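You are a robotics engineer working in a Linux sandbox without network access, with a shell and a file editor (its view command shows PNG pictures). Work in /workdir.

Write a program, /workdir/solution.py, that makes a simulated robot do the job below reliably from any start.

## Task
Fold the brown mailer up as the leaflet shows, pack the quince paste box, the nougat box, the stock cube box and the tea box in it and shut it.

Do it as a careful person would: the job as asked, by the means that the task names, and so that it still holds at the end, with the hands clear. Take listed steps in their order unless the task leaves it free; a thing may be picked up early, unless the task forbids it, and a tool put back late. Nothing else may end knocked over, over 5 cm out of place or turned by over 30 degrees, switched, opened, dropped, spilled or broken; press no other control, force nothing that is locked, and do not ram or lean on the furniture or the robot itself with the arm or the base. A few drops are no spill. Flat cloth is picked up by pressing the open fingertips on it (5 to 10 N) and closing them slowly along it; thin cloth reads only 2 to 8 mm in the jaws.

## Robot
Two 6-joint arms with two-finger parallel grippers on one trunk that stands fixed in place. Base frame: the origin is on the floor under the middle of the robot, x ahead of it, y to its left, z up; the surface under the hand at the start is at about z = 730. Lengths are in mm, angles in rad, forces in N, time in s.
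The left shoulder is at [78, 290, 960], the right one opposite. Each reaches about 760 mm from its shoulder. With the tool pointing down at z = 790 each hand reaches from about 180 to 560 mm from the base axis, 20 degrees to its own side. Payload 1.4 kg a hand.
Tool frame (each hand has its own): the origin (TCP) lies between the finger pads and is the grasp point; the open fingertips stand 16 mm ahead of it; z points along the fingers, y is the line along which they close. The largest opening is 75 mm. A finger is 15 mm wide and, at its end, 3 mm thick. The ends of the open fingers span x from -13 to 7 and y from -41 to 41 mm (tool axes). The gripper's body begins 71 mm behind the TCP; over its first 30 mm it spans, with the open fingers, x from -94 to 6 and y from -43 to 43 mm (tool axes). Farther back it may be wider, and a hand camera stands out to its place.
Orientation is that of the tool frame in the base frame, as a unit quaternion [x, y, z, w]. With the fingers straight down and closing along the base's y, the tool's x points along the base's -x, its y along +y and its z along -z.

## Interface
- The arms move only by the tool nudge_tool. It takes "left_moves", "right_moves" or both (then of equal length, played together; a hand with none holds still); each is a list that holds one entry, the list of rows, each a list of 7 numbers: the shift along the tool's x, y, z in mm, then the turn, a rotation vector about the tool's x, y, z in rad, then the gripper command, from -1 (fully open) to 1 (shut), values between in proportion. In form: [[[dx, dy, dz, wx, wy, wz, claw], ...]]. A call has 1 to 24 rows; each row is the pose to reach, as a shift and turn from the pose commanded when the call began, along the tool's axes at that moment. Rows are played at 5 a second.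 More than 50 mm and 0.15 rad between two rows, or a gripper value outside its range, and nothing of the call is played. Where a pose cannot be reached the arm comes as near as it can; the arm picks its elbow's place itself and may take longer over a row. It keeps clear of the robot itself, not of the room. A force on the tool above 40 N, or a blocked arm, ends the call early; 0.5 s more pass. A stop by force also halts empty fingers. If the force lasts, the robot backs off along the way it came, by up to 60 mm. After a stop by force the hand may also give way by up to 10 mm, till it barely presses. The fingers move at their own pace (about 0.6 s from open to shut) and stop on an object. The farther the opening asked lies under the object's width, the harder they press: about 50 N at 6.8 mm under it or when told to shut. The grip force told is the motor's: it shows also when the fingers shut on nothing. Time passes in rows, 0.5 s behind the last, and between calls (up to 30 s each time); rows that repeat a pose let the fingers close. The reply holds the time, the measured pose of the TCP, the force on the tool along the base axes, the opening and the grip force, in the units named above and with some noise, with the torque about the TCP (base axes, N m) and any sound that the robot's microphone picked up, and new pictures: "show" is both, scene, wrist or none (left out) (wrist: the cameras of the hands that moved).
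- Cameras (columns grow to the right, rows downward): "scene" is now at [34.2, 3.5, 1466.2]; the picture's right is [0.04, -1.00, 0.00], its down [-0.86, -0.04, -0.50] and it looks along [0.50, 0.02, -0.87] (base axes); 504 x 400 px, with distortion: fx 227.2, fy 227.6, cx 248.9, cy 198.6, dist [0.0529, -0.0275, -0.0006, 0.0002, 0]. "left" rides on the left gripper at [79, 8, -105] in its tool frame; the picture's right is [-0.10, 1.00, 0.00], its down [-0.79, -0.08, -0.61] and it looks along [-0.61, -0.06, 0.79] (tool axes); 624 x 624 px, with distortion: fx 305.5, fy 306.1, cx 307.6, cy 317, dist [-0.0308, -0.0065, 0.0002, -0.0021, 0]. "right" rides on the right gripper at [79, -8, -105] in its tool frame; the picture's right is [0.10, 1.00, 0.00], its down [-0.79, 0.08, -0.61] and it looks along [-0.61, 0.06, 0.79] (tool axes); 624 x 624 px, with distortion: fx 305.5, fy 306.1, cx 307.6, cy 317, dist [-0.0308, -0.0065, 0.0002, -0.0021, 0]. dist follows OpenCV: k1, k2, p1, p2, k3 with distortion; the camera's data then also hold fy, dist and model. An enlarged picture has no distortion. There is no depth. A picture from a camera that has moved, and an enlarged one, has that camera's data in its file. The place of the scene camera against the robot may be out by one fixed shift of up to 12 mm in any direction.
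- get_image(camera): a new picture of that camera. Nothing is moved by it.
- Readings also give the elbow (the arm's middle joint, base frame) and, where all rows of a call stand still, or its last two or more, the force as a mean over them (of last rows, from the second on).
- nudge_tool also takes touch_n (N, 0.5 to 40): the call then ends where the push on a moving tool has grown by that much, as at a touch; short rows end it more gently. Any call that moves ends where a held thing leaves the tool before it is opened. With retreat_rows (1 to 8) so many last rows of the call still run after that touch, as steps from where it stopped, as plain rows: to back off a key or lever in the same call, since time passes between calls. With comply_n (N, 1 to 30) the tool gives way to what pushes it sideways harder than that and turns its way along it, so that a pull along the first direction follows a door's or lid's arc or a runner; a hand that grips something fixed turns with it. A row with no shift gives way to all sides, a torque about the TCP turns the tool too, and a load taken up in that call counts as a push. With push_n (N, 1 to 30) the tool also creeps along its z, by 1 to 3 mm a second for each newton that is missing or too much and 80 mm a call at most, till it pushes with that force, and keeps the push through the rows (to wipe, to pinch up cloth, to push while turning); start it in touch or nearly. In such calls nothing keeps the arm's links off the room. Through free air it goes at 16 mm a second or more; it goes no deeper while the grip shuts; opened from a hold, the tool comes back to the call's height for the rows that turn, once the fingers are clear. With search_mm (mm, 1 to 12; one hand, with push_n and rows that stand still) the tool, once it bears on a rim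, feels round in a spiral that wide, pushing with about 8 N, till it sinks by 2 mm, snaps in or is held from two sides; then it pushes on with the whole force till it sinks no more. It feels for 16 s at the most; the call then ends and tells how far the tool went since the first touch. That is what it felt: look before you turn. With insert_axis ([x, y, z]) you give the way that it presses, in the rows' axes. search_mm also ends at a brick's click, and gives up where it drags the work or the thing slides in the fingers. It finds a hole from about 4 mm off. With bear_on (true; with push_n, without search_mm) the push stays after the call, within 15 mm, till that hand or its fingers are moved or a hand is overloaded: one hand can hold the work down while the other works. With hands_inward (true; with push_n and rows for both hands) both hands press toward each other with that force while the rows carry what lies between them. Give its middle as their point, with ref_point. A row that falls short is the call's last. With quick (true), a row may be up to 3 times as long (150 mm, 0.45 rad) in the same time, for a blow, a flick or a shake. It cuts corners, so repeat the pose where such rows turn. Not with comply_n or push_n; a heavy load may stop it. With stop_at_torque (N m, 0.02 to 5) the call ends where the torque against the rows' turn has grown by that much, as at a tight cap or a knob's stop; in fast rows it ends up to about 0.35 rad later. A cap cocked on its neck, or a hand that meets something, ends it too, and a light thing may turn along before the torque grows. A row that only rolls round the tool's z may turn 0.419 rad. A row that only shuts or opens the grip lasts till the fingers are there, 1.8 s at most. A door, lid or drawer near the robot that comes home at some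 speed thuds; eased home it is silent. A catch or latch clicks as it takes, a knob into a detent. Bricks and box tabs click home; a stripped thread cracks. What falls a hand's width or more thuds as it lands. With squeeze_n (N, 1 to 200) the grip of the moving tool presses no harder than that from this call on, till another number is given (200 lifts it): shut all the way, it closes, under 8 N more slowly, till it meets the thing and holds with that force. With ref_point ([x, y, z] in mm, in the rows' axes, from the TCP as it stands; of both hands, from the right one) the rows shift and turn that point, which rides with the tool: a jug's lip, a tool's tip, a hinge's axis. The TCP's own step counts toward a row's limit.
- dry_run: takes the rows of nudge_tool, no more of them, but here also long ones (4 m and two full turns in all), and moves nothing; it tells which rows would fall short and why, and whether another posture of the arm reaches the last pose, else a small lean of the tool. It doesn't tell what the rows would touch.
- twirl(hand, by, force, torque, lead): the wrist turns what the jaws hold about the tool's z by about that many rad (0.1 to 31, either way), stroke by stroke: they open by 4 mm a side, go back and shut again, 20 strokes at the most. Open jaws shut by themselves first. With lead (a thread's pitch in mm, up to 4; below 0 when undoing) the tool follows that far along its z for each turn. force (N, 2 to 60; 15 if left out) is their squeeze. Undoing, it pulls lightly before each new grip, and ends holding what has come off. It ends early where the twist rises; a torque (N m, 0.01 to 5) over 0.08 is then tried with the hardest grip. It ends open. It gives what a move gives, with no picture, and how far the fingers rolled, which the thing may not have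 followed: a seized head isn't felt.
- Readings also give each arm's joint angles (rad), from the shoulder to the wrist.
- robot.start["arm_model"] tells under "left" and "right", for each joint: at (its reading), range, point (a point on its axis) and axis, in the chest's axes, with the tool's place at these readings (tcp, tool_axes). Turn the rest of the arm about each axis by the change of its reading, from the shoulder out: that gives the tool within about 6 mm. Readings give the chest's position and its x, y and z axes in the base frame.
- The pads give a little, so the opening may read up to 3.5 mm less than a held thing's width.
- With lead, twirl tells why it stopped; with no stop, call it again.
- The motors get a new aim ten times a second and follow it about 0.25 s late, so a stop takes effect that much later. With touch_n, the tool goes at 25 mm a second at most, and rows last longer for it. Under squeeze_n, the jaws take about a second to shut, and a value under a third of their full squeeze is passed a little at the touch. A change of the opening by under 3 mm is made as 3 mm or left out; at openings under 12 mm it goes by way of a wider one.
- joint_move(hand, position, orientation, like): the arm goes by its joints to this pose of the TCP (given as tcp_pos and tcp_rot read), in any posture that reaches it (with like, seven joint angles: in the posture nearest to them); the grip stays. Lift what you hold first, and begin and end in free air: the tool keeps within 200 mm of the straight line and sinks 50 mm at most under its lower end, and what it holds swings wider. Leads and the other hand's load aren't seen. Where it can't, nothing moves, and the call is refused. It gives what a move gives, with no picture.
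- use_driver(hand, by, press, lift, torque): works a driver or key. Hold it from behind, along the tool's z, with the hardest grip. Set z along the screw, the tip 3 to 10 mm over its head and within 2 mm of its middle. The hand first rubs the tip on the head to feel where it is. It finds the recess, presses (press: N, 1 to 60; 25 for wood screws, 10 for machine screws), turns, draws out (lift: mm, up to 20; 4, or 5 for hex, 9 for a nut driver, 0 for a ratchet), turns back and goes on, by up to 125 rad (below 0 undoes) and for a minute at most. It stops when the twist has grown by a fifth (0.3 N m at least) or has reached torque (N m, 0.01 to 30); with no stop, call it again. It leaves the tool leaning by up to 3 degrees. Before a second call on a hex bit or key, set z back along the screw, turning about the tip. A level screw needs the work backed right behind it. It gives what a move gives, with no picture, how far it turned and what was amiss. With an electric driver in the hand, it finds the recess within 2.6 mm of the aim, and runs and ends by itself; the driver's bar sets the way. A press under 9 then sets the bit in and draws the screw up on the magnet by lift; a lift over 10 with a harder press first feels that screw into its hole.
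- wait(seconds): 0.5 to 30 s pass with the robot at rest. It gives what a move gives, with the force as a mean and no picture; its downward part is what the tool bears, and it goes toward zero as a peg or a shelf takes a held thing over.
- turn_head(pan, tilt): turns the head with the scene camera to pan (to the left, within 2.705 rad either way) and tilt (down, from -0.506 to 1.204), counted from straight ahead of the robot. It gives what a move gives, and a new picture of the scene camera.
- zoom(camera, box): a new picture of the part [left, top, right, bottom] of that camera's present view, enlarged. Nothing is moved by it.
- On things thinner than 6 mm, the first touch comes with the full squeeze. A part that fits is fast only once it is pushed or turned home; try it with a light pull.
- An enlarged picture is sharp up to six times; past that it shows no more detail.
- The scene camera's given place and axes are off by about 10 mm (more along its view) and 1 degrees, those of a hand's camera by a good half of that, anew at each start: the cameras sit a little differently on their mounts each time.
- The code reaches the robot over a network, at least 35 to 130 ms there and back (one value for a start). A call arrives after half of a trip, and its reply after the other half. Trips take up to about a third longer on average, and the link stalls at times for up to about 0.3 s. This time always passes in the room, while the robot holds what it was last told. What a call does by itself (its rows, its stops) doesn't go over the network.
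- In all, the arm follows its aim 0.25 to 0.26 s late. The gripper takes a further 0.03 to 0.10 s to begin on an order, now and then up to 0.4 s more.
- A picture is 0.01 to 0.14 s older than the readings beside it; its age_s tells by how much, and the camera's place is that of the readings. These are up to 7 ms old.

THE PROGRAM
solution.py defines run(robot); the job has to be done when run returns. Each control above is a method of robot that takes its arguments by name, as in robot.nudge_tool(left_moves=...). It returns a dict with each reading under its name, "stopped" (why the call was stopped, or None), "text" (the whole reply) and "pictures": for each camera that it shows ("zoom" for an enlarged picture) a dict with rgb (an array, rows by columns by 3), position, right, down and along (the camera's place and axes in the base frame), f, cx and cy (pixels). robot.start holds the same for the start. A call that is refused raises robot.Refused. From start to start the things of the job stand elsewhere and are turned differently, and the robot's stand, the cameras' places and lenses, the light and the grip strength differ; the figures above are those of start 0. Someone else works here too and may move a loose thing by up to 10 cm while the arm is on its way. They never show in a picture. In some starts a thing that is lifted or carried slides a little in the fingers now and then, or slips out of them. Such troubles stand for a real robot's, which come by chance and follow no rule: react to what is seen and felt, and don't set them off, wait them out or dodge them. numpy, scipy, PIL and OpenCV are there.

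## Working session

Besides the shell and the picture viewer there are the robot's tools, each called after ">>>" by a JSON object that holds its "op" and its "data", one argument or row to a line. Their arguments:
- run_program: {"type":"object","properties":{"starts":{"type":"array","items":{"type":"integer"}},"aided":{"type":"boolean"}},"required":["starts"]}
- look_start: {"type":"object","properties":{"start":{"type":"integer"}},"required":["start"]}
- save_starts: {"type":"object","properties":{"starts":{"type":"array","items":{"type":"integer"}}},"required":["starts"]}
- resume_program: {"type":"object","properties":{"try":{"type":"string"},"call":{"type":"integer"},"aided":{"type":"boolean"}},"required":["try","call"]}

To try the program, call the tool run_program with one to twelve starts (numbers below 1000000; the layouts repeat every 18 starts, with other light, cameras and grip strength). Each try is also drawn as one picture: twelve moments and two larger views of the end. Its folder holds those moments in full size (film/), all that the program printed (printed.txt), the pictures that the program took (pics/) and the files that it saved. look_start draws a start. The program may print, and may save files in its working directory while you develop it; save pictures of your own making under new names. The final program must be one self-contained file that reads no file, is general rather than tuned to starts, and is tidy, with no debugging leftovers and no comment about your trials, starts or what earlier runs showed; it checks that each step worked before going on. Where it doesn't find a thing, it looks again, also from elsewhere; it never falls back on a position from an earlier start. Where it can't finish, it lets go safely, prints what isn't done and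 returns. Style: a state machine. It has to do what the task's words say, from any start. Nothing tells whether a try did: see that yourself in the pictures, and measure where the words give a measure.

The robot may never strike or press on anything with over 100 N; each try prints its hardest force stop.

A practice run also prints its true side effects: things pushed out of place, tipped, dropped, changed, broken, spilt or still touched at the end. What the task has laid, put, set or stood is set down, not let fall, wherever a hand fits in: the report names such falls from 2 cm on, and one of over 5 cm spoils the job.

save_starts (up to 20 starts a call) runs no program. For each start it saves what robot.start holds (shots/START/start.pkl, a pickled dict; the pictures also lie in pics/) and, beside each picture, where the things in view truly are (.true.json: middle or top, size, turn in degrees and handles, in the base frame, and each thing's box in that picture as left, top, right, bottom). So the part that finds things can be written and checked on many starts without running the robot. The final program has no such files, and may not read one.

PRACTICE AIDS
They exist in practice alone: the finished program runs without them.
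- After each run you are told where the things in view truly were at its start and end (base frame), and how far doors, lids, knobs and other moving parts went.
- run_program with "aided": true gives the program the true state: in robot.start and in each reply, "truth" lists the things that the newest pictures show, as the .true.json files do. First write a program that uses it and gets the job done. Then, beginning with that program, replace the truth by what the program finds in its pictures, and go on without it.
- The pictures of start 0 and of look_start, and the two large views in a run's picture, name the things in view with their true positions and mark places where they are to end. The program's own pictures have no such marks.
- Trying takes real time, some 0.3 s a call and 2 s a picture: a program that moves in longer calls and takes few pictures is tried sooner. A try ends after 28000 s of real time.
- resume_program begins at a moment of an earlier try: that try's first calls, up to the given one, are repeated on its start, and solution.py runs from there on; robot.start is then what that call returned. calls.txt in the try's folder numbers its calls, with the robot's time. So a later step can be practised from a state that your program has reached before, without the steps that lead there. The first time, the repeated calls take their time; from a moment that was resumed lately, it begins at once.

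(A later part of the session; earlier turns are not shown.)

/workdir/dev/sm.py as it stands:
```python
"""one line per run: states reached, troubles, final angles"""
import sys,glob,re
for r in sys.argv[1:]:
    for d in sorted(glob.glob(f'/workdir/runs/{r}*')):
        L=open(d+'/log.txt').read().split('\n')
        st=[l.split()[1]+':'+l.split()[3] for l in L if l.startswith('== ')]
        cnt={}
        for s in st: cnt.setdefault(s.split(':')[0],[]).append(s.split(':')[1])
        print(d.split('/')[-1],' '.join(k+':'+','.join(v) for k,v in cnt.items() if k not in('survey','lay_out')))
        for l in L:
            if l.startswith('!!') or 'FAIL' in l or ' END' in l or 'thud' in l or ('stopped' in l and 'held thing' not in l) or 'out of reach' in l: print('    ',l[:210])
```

>>> {"op": "run_program", "data": {
  "starts": [1,4,9,2,3,5],
  "aided": true
}}

```text
start 1: the program ran to its end; ended at 746 s after 348 calls; force stops 0; side effects: none; picture: runs/100_start1/film.png
truly, at the start (base frame, mm): brown mailer middle [349.0, -27.0, 731.0], turned -55.0 degrees; quince paste box middle [424.0, 272.0, 739.0], turned -38.0 degrees; brown mailer inside top [353.0, -24.0, 733.0], turned -55.0 degrees; nougat box middle [302.0, -346.0, 739.0], turned -103.0 degrees; stock cube box middle [314.0, 303.0, 739.0], turned 126.0 degrees; tea box middle [489.0, -282.0, 739.0], turned 179.0 degrees; brown mailer left outer wall middle [276.0, 77.0, 731.0], turned to -0.0 degrees (shut 90.0, open 0.0); brown mailer left back ear middle [348.0, 119.0, 731.0], turned to 0.0 degrees (shut 90.0, open 0.0); brown mailer left wall top middle [257.0, 103.0, 731.0], turned to 0.0 degrees (shut 90.0, open 0.0); brown mailer left inner wall middle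 [239.0, 128.0, 731.0], turned to 0.0 degrees (shut 90.0, open 0.0); brown mailer back wall middle [419.0, 23.0, 731.0], turned to -0.0 degrees (shut 90.0, open 0.0); brown mailer left front ear middle [212.0, 22.0, 731.0], turned to -0.0 degrees (shut 90.0, open 0.0); brown mailer left lid wing middle [425.0, 159.0, 731.0], turned to 0.0 degrees (shut 90.0, open 0.0); brown mailer front wall middle [280.0, -76.0, 731.0], turned to 0.0 degrees (shut 90.0, open 0.0); brown mailer lid middle [487.0, 71.0, 731.0], turned to -0.0 degrees (shut 90.0, open 0.0); brown mailer right front ear middle [351.0, -173.0, 731.0], turned to -0.0 degrees (shut 90.0, open 0.0)
truly, at the end (base frame, mm): brown mailer middle [412.0, 2.0, 731.0], turned -90.0 degrees; stock cube box middle [441.0, -1.0, 761.0], turned -90.0 degrees; brown mailer left wall top middle [412.0, 97.0, 788.0], turned to 92.0 degrees (shut 90.0, open 0.0); brown mailer right wall top middle [411.0, -94.0, 789.0], turned to 81.1 degrees (shut 90.0, open 0.0); brown mailer right front ear middle [379.0, -93.0, 759.0], turned to 89.5 degrees (shut 90.0, open 0.0); brown mailer left outer wall middle [412.0, 100.0, 760.0], turned to 89.5 degrees (shut 90.0, open 0.0); brown mailer right outer wall middle [411.0, -97.0, 760.0], turned to 89.6 degrees (shut 90.0, open 0.0); brown mailer left inner wall middle [412.0, 93.0, 760.0], turned to 87.2 degrees (shut 90.0, open 0.0); brown mailer right inner wall middle [411.0, -90.0, 762.0], turned to 98.1 degrees (shut 90.0, open 0.0); brown mailer left lid wing middle [412.0, 89.0, 766.0], turned to 88.9 degrees (shut 90.0, open 0.0); brown mailer right lid wing middle [411.0, -86.0, 766.0], turned to 88.9 degrees (shut 90.0, open 0.0)
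truly, parts that move: brown mailer left outer wall turns from 90 (shut) to 0 (open) degrees: -0 at the start, -12.9 to 90.6 on the way, 89.5 at the end; brown mailer left back ear turns from 90 (shut) to 0 (open) degrees: 0 at the start, -96.5 to 155.1 on the way, 89.5 at the end; brown mailer left wall top turns from 90 (shut) to 0 (open) degrees: 0 at the start, -3.9 to 98.4 on the way, 92 at the end; brown mailer left inner wall turns from 90 (shut) to 0 (open) degrees: 0 at the start, 0 to 105.7 on the way, 87.2 at the end; brown mailer back wall turns from 90 (shut) to 0 (open) degrees: -0 at the start, -0 to 138.1 on the way, 91.3 at the end; brown mailer left front ear turns from 90 (shut) to 0 (open) degrees: -0 at the start, -0 to 93.9 on the way, 89.5 at the end; brown mailer left lid wing turns from 90 (shut) to 0 (open) degrees: 0 at the start, -3.3 to 134.5 on the way, 88.9 at the end; brown mailer front wall turns from 90 (shut) to 0 (open) degrees: 0 at the start, -0.4 to 120.9 on the way, 89.5 at the end

start 4: the program ran to its end; ended at 491 s after 250 calls; force stops 0; side effects: ob tea is still touched; picture: runs/100_start4/film.png
truly, at the start (base frame, mm): brown mailer middle [420.0, -18.0, 731.0], turned 135.0 degrees; quince paste box middle [510.0, 369.0, 739.0], turned 177.0 degrees; brown mailer inside top [417.0, -21.0, 733.0], turned 135.0 degrees; nougat box middle [421.0, -336.0, 739.0], turned 80.0 degrees; stock cube box middle [382.0, 404.0, 739.0], turned 110.0 degrees; tea box middle [584.0, -266.0, 739.0], turned -46.0 degrees; brown mailer right front ear middle [394.0, 126.0, 731.0], turned to -0.0 degrees (shut 90.0, open 0.0); brown mailer right wall top middle [307.0, 95.0, 731.0], turned to 0.0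 degrees (shut 90.0, open 0.0); brown mailer right inner wall middle [285.0, 117.0, 731.0], turned to 0.0 degrees (shut 90.0, open 0.0); brown mailer right outer wall middle [330.0, 72.0, 731.0], turned to -0.0 degrees (shut 90.0, open 0.0); brown mailer front wall middle [480.0, 42.0, 731.0], turned to 0.0 degrees (shut 90.0, open 0.0); brown mailer lid middle [300.0, -137.0, 731.0], turned to -0.0 degrees (shut 90.0, open 0.0); brown mailer tuck flap middle [244.0, -193.0, 731.0], turned to -0.0 degrees (shut 90.0, open 0.0); brown mailer right back ear middle [276.0, 8.0, 731.0], turned to 0.0 degrees (shut 90.0, open 0.0); brown mailer back wall middle [359.0, -78.0, 731.0], turned to -0.0 degrees (shut 90.0, open 0.0); brown mailer left lid wing middle [376.0, -214.0, 731.0], turned to 0.0 degrees (shut 90.0, open 0.0)
truly, at the end (base frame, mm): brown mailer middle [417.0, -4.0, 731.0], turned -63.0 degrees; quince paste box middle [403.0, 28.0, 742.0], turned -154.0 degrees; brown mailer inside top [421.0, -2.0, 733.0], turned -63.0 degrees; nougat box middle [344.0, -436.0, 739.0], turned -1.0 degrees; stock cube box middle [347.0, 433.0, 739.0], turned 0.0 degrees; tea box middle [496.0, -439.0, 739.0], turned 0.0 degrees; brown mailer right outer wall middle [461.0, -92.0, 760.0], turned to 89.5 degrees (shut 90.0, open 0.0); brown mailer right wall top middle [460.0, -89.0, 789.0], turned to 83.7 degrees (shut 90.0, open 0.0); brown mailer right inner wall middle [458.0, -85.0, 761.0], turned to 95.5 degrees (shut 90.0, open 0.0); brown mailer right lid wing middle [518.0, -74.0, 844.0], turned to -1.1 degrees (shut 90.0, open 0.0); brown mailer left lid wing middle [422.0, 119.0, 844.0], turned to -1.1 degrees (shut 90.0, open 0.0); brown mailer left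 wall top middle [375.0, 81.0, 789.0], turned to 80.5 degrees (shut 90.0, open 0.0); brown mailer front wall middle [367.0, -29.0, 760.0], turned to 89.7 degrees (shut 90.0, open 0.0); brown mailer left outer wall middle [373.0, 84.0, 760.0], turned to 89.6 degrees (shut 90.0, open 0.0); brown mailer left inner wall middle [376.0, 78.0, 762.0], turned to 98.7 degrees (shut 90.0, open 0.0)
truly, parts that move: brown mailer right front ear turns from 90 (shut) to 0 (open) degrees: -0 at the start, -0 to 93.9 on the way, 89.5 at the end; brown mailer right wall top turns from 90 (shut) to 0 (open) degrees: 0 at the start, -1.1 to 98.8 on the way, 83.7 at the end; brown mailer right inner wall turns from 90 (shut) to 0 (open) degrees: 0 at the start, -0.5 to 106.2 on the way, 95.5 at the end; brown mailer right outer wall turns from 90 (shut) to 0 (open) degrees: -0 at the start, -3.1 to 90.6 on the way, 89.5 at the end; brown mailer front wall turns from 90 (shut) to 0 (open) degrees: 0 at the start, -3.4 to 121.9 on the way, 89.7 at the end; brown mailer lid turns from 90 (shut) to 0 (open) degrees: -0 at the start, -1.4 to 4.2 on the way, -0.9 at the end; brown mailer tuck flap turns from 90 (shut) to 0 (open) degrees: -0 at the start, -0 to 0.1 on the way, 0.1 at the end; brown mailer right back ear turns from 90 (shut) to 0 (open) degrees: 0 at the start, -96.5 to 158.1 on the way, 89.5 at the end
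!! 248 pack the tea box is not between the fingers pack:1755,pick:1343,check_grip:1351
Not done: pack: the tea box is not between the fingers

start 9: the program ran to its end; ended at 135 s after 87 calls; force stops 0; side effects: none; picture: runs/100_start9/film.png
truly, at the start (base frame, mm): brown mailer middle [422.0, -60.0, 731.0], turned 111.0 degrees; quince paste box middle [368.0, 378.0, 739.0], turned -107.0 degrees; brown mailer inside top [419.0, -62.0, 733.0], turned 111.0 degrees; nougat box middle [358.0, -353.0, 739.0], turned 50.0 degrees; stock cube box middle [237.0, 290.0, 739.0], turned 176.0 degrees; tea box middle [539.0, -371.0, 739.0], turned 19.0 degrees; brown mailer right inner wall middle [355.0, 117.0, 731.0], turned to 0.0 degrees (shut 90.0, open 0.0); brown mailer right wall top middle [366.0, 88.0, 731.0], turned to 0.0 degrees (shut 90.0, open 0.0); brown mailer right outer wall middle [377.0, 58.0, 731.0], turned to -0.0 degrees (shut 90.0, open 0.0); brown mailer right front ear middle [458.0, 81.0, 731.0], turned to -0.0 degrees (shut 90.0, open 0.0); brown mailer right back ear middle [302.0, 22.0, 731.0], turned to 0.0 degrees (shut 90.0, open 0.0); brown mailer right lid wing middle [226.0, -20.0, 731.0], turned to 0.0 degrees (shut 90.0, open 0.0); brown mailer front wall middle [502.0, -30.0, 731.0], turned to 0.0 degrees (shut 90.0, open 0.0); brown mailer back wall middle [343.0, -91.0, 731.0], turned to -0.0 degrees (shut 90.0, open 0.0); brown mailer lid middle [265.0, -120.0, 731.0], turned to -0.0 degrees (shut 90.0, open 0.0); brown mailer left lid wing middle [302.0, -221.0, 731.0], turned to 0.0 degrees (shut 90.0, open 0.0)
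truly, at the end (base frame, mm): brown mailer middle [422.0, -60.0, 731.0], turned 111.0 degrees; quince paste box middle [358.0, 434.0, 739.0], turned 180.0 degrees; brown mailer inside top [419.0, -62.0, 733.0], turned 111.0 degrees; nougat box middle [544.0, -438.0, 739.0], turned 0.0 degrees; stock cube box middle [237.0, 290.0, 739.0], turned 176.0 degrees; tea box middle [415.0, -440.0, 739.0], turned 0.0 degrees; brown mailer left lid wing middle [302.0, -221.0, 731.0], turned to 0.0 degrees (shut 90.0, open 0.0); brown mailer left back ear middle [387.0, -202.0, 731.0], turned to 0.0 degrees (shut 90.0, open 0.0); brown mailer left inner wall middle [490.0, -238.0, 731.0], turned to 0.0 degrees (shut 90.0, open 0.0); brown mailer left wall top middle [479.0, -209.0, 731.0], turned to 0.0 degrees (shut 90.0, open 0.0); brown mailer tuck flap middle [190.0, -149.0, 731.0], turned to -0.0 degrees (shut 90.0, open 0.0); brown mailer left outer wall middle [468.0, -179.0, 731.0], turned to -0.0 degrees (shut 90.0, open 0.0); brown mailer lid middle [265.0, -120.0, 731.0], turned to -0.0 degrees (shut 90.0, open 0.0); brown mailer right inner wall middle [355.0, 117.0, 731.0], turned to 0.0 degrees (shut 90.0, open 0.0); brown mailer back wall middle [343.0, -91.0, 731.0], turned to -0.0 degrees (shut 90.0, open 0.0)
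truly, parts that move: brown mailer right inner wall turns from 90 (shut) to 0 (open) degrees: 0 at the start, 0 to 0 on the way, 0 at the end; brown mailer right wall top turns from 90 (shut) to 0 (open) degrees: 0 at the start, 0 to 0 on the way, 0 at the end; brown mailer right outer wall turns from 90 (shut) to 0 (open) degrees: -0 at the start, -0 to -0 on the way, -0 at the end; brown mailer right front ear turns from 90 (shut) to 0 (open) degrees: -0 at the start, -0 to -0 on the way, -0 at the end; brown mailer right back ear turns from 90 (shut) to 0 (open) degrees: 0 at the start, 0 to 0 on the way, 0 at the end; brown mailer right lid wing turns from 90 (shut) to 0 (open) degrees: 0 at the start, 0 to 0 on the way, 0 at the end; brown mailer front wall turns from 90 (shut) to 0 (open) degrees: 0 at the start, 0 to 0 on the way, 0 at the end; brown mailer back wall turns from 90 (shut) to 0 (open) degrees: -0 at the start, -0 to -0 on the way, -0 at the end
!! 85 clear no way is found to put the stock cube box aside clear:1471
Not done: clear: no way is found to put the stock cube box aside

start 2: the program ran to its end; ended at 725 s after 344 calls; force stops 0; side effects: none; picture: runs/100_start2/film.png
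truly, at the start (base frame, mm): brown mailer middle [437.0, -49.0, 731.0], turned -47.0 degrees; quince paste box middle [552.0, 295.0, 739.0], turned 179.0 degrees; brown mailer inside top [440.0, -46.0, 733.0], turned -47.0 degrees; nougat box middle [373.0, -368.0, 739.0], turned 141.0 degrees; stock cube box middle [420.0, 352.0, 739.0], turned -148.0 degrees; tea box middle [556.0, -388.0, 739.0], turned -171.0 degrees; brown mailer left back ear middle [415.0, 96.0, 731.0], turned to 0.0 degrees (shut 90.0, open 0.0); brown mailer left inner wall middle [306.0, 89.0, 731.0], turned to 0.0 degrees (shut 90.0, open 0.0); brown mailer left wall top middle [328.0, 67.0, 731.0], turned to 0.0 degrees (shut 90.0, open 0.0); brown mailer left outer wall middle [350.0, 43.0, 731.0], turned to -0.0 degrees (shut 90.0, open 0.0); brown mailer left lid wing middle [486.0, 146.0, 731.0], turned to 0.0 degrees (shut 90.0, open 0.0); brown mailer left front ear middle [294.0, -19.0, 731.0], turned to -0.0 degrees (shut 90.0, open 0.0); brown mailer back wall middle [499.0, 10.0, 731.0], turned to -0.0 degrees (shut 90.0, open 0.0); brown mailer front wall middle [375.0, -107.0, 731.0], turned to 0.0 degrees (shut 90.0, open 0.0); brown mailer lid middle [559.0, 67.0, 731.0], turned to -0.0 degrees (shut 90.0, open 0.0); brown mailer right front ear middle [458.0, -193.0, 731.0], turned to -0.0 degrees (shut 90.0, open 0.0)
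truly, at the end (base frame, mm): brown mailer middle [414.0, -7.0, 731.0], turned -90.0 degrees; stock cube box middle [443.0, -13.0, 761.0], turned 90.0 degrees; brown mailer right wall top middle [414.0, -102.0, 789.0], turned to 79.0 degrees (shut 90.0, open 0.0); brown mailer left wall top middle [413.0, 89.0, 789.0], turned to 83.7 degrees (shut 90.0, open 0.0); brown mailer right front ear middle [383.0, -102.0, 759.0], turned to 89.5 degrees (shut 90.0, open 0.0); brown mailer right outer wall middle [414.0, -105.0, 760.0], turned to 89.6 degrees (shut 90.0, open 0.0); brown mailer left front ear middle [381.0, 88.0, 759.0], turned to 89.5 degrees (shut 90.0, open 0.0); brown mailer right inner wall middle [414.0, -98.0, 762.0], turned to 100.2 degrees (shut 90.0, open 0.0); brown mailer left outer wall middle [413.0, 92.0, 760.0], turned to 89.5 degrees (shut 90.0, open 0.0); brown mailer right lid wing middle [414.0, -94.0, 766.0], turned to 88.9 degrees (shut 90.0, open 0.0)
truly, parts that move: brown mailer left back ear turns from 90 (shut) to 0 (open) degrees: 0 at the start, -94.5 to 155.9 on the way, 89.5 at the end; brown mailer left inner wall turns from 90 (shut) to 0 (open) degrees: 0 at the start, 0 to 108.6 on the way, 95.6 at the end; brown mailer left wall top turns from 90 (shut) to 0 (open) degrees: 0 at the start, 0 to 98.1 on the way, 83.7 at the end; brown mailer left outer wall turns from 90 (shut) to 0 (open) degrees: -0 at the start, -1.4 to 90.5 on the way, 89.5 at the end; brown mailer left lid wing turns from 90 (shut) to 0 (open) degrees: 0 at the start, -2.6 to 131.6 on the way, 88.9 at the end; brown mailer left front ear turns from 90 (shut) to 0 (open) degrees: -0 at the start, -0 to 93.2 on the way, 89.5 at the end; brown mailer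 back wall turns from 90 (shut) to 0 (open) degrees: -0 at the start, -0.1 to 138.8 on the way, 91.3 at the end; brown mailer front wall turns from 90 (shut) to 0 (open) degrees: 0 at the start, -4 to 120.7 on the way, 89.5 at the end

start 3: the program ran to its end; ended at 1122 s after 549 calls; force stops 0; side effects: none; picture: runs/100_start3/film.png
truly, at the start (base frame, mm): brown mailer middle [303.0, 139.0, 731.0], turned -120.0 degrees; quince paste box middle [483.0, 420.0, 739.0], turned 169.0 degrees; brown mailer inside top [307.0, 137.0, 733.0], turned -120.0 degrees; nougat box middle [272.0, -265.0, 739.0], turned -69.0 degrees; stock cube box middle [306.0, 436.0, 739.0], turned -131.0 degrees; tea box middle [496.0, -188.0, 739.0], turned 177.0 degrees; brown mailer left front ear middle [289.0, 284.0, 731.0], turned to -0.0 degrees (shut 90.0, open 0.0); brown mailer left outer wall middle [366.0, 249.0, 731.0], turned to -0.0 degrees (shut 90.0, open 0.0); brown mailer left wall top middle [381.0, 277.0, 731.0], turned to 0.0 degrees (shut 90.0, open 0.0); brown mailer left inner wall middle [397.0, 304.0, 731.0], turned to 0.0 degrees (shut 90.0, open 0.0); brown mailer front wall middle [229.0, 181.0, 731.0], turned to 0.0 degrees (shut 90.0, open 0.0); brown mailer left back ear middle [435.0, 202.0, 731.0], turned to 0.0 degrees (shut 90.0, open 0.0); brown mailer back wall middle [377.0, 97.0, 731.0], turned to -0.0 degrees (shut 90.0, open 0.0); brown mailer left lid wing middle [504.0, 149.0, 731.0], turned to 0.0 degrees (shut 90.0, open 0.0); brown mailer right front ear middle [171.0, 76.0, 731.0], turned to -0.0 degrees (shut 90.0, open 0.0); brown mailer right outer wall middle [240.0, 28.0, 731.0], turned to -0.0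 degrees (shut 90.0, open 0.0)
truly, at the end (base frame, mm): brown mailer middle [383.0, 196.0, 732.0], turned 180.0 degrees; quince paste box middle [429.0, 433.0, 739.0], turned 180.0 degrees; brown mailer inside top [383.0, 192.0, 733.0], turned 180.0 degrees; nougat box middle [472.0, -429.0, 739.0], turned 180.0 degrees; stock cube box middle [306.0, 436.0, 739.0], turned -131.0 degrees; tea box middle [339.0, -432.0, 739.0], turned 180.0 degrees; brown mailer right front ear middle [264.0, 281.0, 732.0], turned to 0.2 degrees (shut 90.0, open 0.0); brown mailer front wall middle [384.0, 281.0, 732.0], turned to 0.2 degrees (shut 90.0, open 0.0); brown mailer right outer wall middle [256.0, 197.0, 732.0], turned to 0.0 degrees (shut 90.0, open 0.0); brown mailer left front ear middle [504.0, 279.0, 732.0], turned to -0.0 degrees (shut 90.0, open 0.0); brown mailer right wall top middle [225.0, 197.0, 732.0], turned to 0.0 degrees (shut 90.0, open 0.0); brown mailer right inner wall middle [193.0, 197.0, 732.0], turned to -0.0 degrees (shut 90.0, open 0.0); brown mailer left outer wall middle [510.0, 195.0, 732.0], turned to 0.0 degrees (shut 90.0, open 0.0); brown mailer right back ear middle [263.0, 113.0, 732.0], turned to 0.0 degrees (shut 90.0, open 0.0); brown mailer left wall top middle [542.0, 195.0, 732.0], turned to -0.0 degrees (shut 90.0, open 0.0); brown mailer back wall middle [383.0, 111.0, 732.0], turned to 0.0 degrees (shut 90.0, open 0.0)
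truly, parts that move: brown mailer left front ear turns from 90 (shut) to 0 (open) degrees: -0 at the start, -0 to -0 on the way, -0 at the end; brown mailer left outer wall turns from 90 (shut) to 0 (open) degrees: -0 at the start, -0 to -0 on the way, 0 at the end; brown mailer left wall top turns from 90 (shut) to 0 (open) degrees: 0 at the start, 0 to 0 on the way, -0 at the end; brown mailer left inner wall turns from 90 (shut) to 0 (open) degrees: 0 at the start, 0 to 0 on the way, -0 at the end; brown mailer front wall turns from 90 (shut) to 0 (open) degrees: 0 at the start, 0 to 0.3 on the way, 0.2 at the end; brown mailer left back ear turns from 90 (shut) to 0 (open) degrees: 0 at the start, 0 to 0 on the way, 0 at the end; brown mailer back wall turns from 90 (shut) to 0 (open) degrees: -0 at the start, -0 to 0.1 on the way, 0 at the end; brown mailer left lid wing turns from 90 (shut) to 0 (open) degrees: 0 at the start, 0 to 0 on the way, 0 at the end

start 5: the program ran to its end; ended at 346 s after 187 calls; force stops 0; side effects: ob box front is still touched; picture: runs/100_start5/film.png
truly, at the start (base frame, mm): brown mailer middle [449.0, 87.0, 731.0], turned -104.0 degrees; quince paste box middle [547.0, 339.0, 739.0], turned -42.0 degrees; brown mailer inside top [452.0, 86.0, 733.0], turned -104.0 degrees; nougat box middle [398.0, -339.0, 739.0], turned -148.0 degrees; stock cube box middle [327.0, 262.0, 739.0], turned -69.0 degrees; tea box middle [538.0, -157.0, 739.0], turned -119.0 degrees; brown mailer front wall middle [366.0, 107.0, 731.0], turned to 0.0 degrees (shut 90.0, open 0.0); brown mailer left front ear middle [396.0, 223.0, 731.0], turned to -0.0 degrees (shut 90.0, open 0.0); brown mailer right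 front ear middle [338.0, -10.0, 731.0], turned to -0.0 degrees (shut 90.0, open 0.0); brown mailer right inner wall middle [403.0, -98.0, 731.0], turned to 0.0 degrees (shut 90.0, open 0.0); brown mailer right wall top middle [410.0, -68.0, 731.0], turned to 0.0 degrees (shut 90.0, open 0.0); brown mailer right outer wall middle [418.0, -37.0, 731.0], turned to -0.0 degrees (shut 90.0, open 0.0); brown mailer left outer wall middle [479.0, 210.0, 731.0], turned to -0.0 degrees (shut 90.0, open 0.0); brown mailer left wall top middle [487.0, 241.0, 731.0], turned to 0.0 degrees (shut 90.0, open 0.0); brown mailer left inner wall middle [494.0, 271.0, 731.0], turned to 0.0 degrees (shut 90.0, open 0.0); brown mailer back wall middle [531.0, 66.0, 731.0], turned to -0.0 degrees (shut 90.0, open 0.0)
truly, at the end (base frame, mm): brown mailer middle [426.0, -6.0, 732.0], turned -92.0 degrees; quince paste box middle [358.0, 440.0, 739.0], turned 0.0 degrees; brown mailer inside top [430.0, -6.0, 733.0], turned -92.0 degrees; stock cube box middle [476.0, 439.0, 739.0], turned 179.0 degrees; brown mailer left wall top middle [429.0, 89.0, 789.0], turned to 75.6 degrees (shut 90.0, open 0.0); brown mailer right front ear middle [364.0, -124.0, 759.0], turned to 0.0 degrees (shut 90.0, open 0.0); brown mailer front wall middle [368.0, -4.0, 760.0], turned to 86.1 degrees (shut 90.0, open 0.0); brown mailer left inner wall middle [429.0, 86.0, 762.0], turned to 103.5 degrees (shut 90.0, open 0.0); brown mailer left outer wall middle [429.0, 93.0, 760.0], turned to 89.6 degrees (shut 90.0, open 0.0); brown mailer left front ear middle [396.0, 90.0, 760.0], turned to 89.5 degrees (shut 90.0, open 0.0); brown mailer left back ear middle [464.0, 88.0, 762.0], turned to 89.5 degrees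 (shut 90.0, open 0.0); brown mailer left lid wing middle [501.0, 100.0, 843.0], turned to -1.1 degrees (shut 90.0, open 0.0); brown mailer right outer wall middle [422.0, -133.0, 732.0], turned to 0.6 degrees (shut 90.0, open 0.0); brown mailer lid middle [497.0, -8.0, 843.0], turned to -0.8 degrees (shut 90.0, open 0.0); brown mailer right wall top middle [421.0, -165.0, 732.0], turned to -0.0 degrees (shut 90.0, open 0.0); brown mailer back wall middle [486.0, -8.0, 760.0], turned to 82.9 degrees (shut 90.0, open 0.0)
truly, parts that move: brown mailer front wall turns from 90 (shut) to 0 (open) degrees: 0 at the start, -2.9 to 121.1 on the way, 86.1 at the end; brown mailer left front ear turns from 90 (shut) to 0 (open) degrees: -0 at the start, -0 to 92.7 on the way, 89.5 at the end; brown mailer right front ear turns from 90 (shut) to 0 (open) degrees: -0 at the start, -0 to -0 on the way, 0 at the end; brown mailer right inner wall turns from 90 (shut) to 0 (open) degrees: 0 at the start, 0 to 0 on the way, -0 at the end; brown mailer right wall top turns from 90 (shut) to 0 (open) degrees: 0 at the start, 0 to 0 on the way, -0 at the end; brown mailer right outer wall turns from 90 (shut) to 0 (open) degrees: -0 at the start, -1.5 to 3.6 on the way, 0.6 at the end; brown mailer left outer wall turns from 90 (shut) to 0 (open) degrees: -0 at the start, -1.9 to 90.5 on the way, 89.6 at the end; brown mailer left wall top turns from 90 (shut) to 0 (open) degrees: 0 at the start, -0.1 to 79 on the way, 75.6 at the end
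!! 185 lock_side the left side wall has not clicked lock_side:1708
Not done: lock_side: the left side wall has not clicked
```

```bash
cd /workdir/dev; python3 sm.py 100
```

```text
100_start1 calibrate:4,15 clear:27,42,57,72,87 place:95,102 lift:103 walls:112 prop:123 ears:133,181 raise_side:149,195 roll_side:158,202 squeeze_side:159,203 lock_side:175,226 pack:233,248,263,278,302 wings:302,317,331 tuck:331 crease:336 shut:342
     [348] END [412.0, 2.0, 731.0] -90.0 0 Lfe=90 Linner=87 Louter=90 Ltop=92 Lwing=89 Rfe=90 Rinner=98 Router=90 Rtop=81 Rwing=89
100_start2 calibrate:4,14 clear:25,40,55,70,85 place:93,100,106 lift:107 walls:116 prop:125 ears:135,183 raise_side:152,197 roll_side:159,204 squeeze_side:160,205 lock_side:177,220 pack:227,242,257,272,296 wings:296,311,325 tuck:325 crease:330 shut:338
     [344] END [414.0, -7.0, 731.0] -90.0 0 Lfe=90 Louter=90 Ltop=84 Rfe=90 Rinner=100 Router=90 Rtop=79 Rwing=89
100_start3 calibrate:4,16 clear:28,43,58,73 place:81,88,98,107,116,125,134,143,152,161,170,179,188,197,206,215,224,233,242,251,260,269,278,287,296,305,314,323,332,341,350,359,368,377,386,395,404,413,422,431,440,449,458,467,476,485,494,503,512,521,530,539
     [549] END [383.0, 196.0, 732.0] 180.0 0 
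100_start4 calibrate:4,15 clear:28,43,58,73,89 place:97,104,110 lift:111 walls:120 prop:129 ears:139,184 raise_side:154,198 roll_side:161,205 squeeze_side:162,206 lock_side:178,221 pack:228,243
     !! pack Trouble('the tea box is not between the fingers') pack:1755,pick:1343,check_grip:1351
     [249] FAIL [417.0, -4.0, 731.0] -63.0 0 front=90 Lbe=90 Ltop=80 Rbe=90 Rfe=90 Rinner=96 Router=90 Rtop=84
     [250] END [417.0, -4.0, 731.0] -63.0 0 front=90 Lbe=90 Ltop=80 Rbe=90 Rfe=90 Rinner=96 Router=90 Rtop=84
100_start5 calibrate:4,15 clear:26,41,56,71,86 place:94,101 lift:102 walls:111 prop:120 ears:130 raise_side:145 roll_side:152 squeeze_side:153 lock_side:179
     !! lock_side Trouble('the left side wall has not clicked') lock_side:1708
     [186] FAIL [426.0, -6.0, 732.0] -92.0 0 front=86 Lbe=90 Lfe=90 Linner=104 Louter=90 Ltop=76
     [187] END [426.0, -6.0, 732.0] -92.0 0 front=86 Lbe=90 Lfe=90 Linner=104 Louter=90 Ltop=76
100_start9 calibrate:4,15 clear:28,43,58,77
     !! clear Trouble('no way is found to put the stock cube box aside') clear:1471
     [86] FAIL [422.0, -60.0, 731.0] 111.0 0 
     [87] END [422.0, -60.0, 731.0] 111.0 0 
```

```bash
cd /workdir/dev; ls; wc -l *.py; cat build.sh; ls ../runs | tail -20
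```

```text
a_math.py
b_arm.py
bd.sh
build.sh
c_rig.py
d_view.py
dv.py
e_blank.py
e_room.py
f_boxes.py
f_cal.py
fake.py
first_success.txt
g_table.py
h_poses.py
i_bench.py
j_job.py
k_run.py
lg.sh
lg2.sh
lg3.sh
lib.py
mklib.sh
old
res.sh
s.py
sheet.py
sm.py
sub.py
v1.py
z_dev.py
   105 a_math.py
   151 b_arm.py
   207 c_rig.py
    79 d_view.py
    20 dv.py
   193 e_blank.py
    33 e_room.py
    61 f_boxes.py
    54 f_cal.py
    63 fake.py
    46 g_table.py
   205 h_poses.py
   222 i_bench.py
   510 j_job.py
    19 k_run.py
  1885 lib.py
    11 s.py
     8 sheet.py
    11 sm.py
     2 sub.py
    13 v1.py
   121 z_dev.py
  4019 total
cd /workdir/dev; cat a_math.py b_arm.py c_rig.py d_view.py e_blank.py e_room.py f_cal.py f_boxes.py g_table.py h_poses.py i_bench.py j_job.py k_run.py > lib.py; cat lib.py "$@" > ../solution.py; python3 -m py_compile ../solution.py
089_start11
090_start11
091_start11
092_start11
093_start11
094_start11
095_start11
096_start11
097_start0
097_start1
097_start4
097_start9
098_start4
099_start4
100_start1
100_start2
100_start3
100_start4
100_start5
100_start9
```

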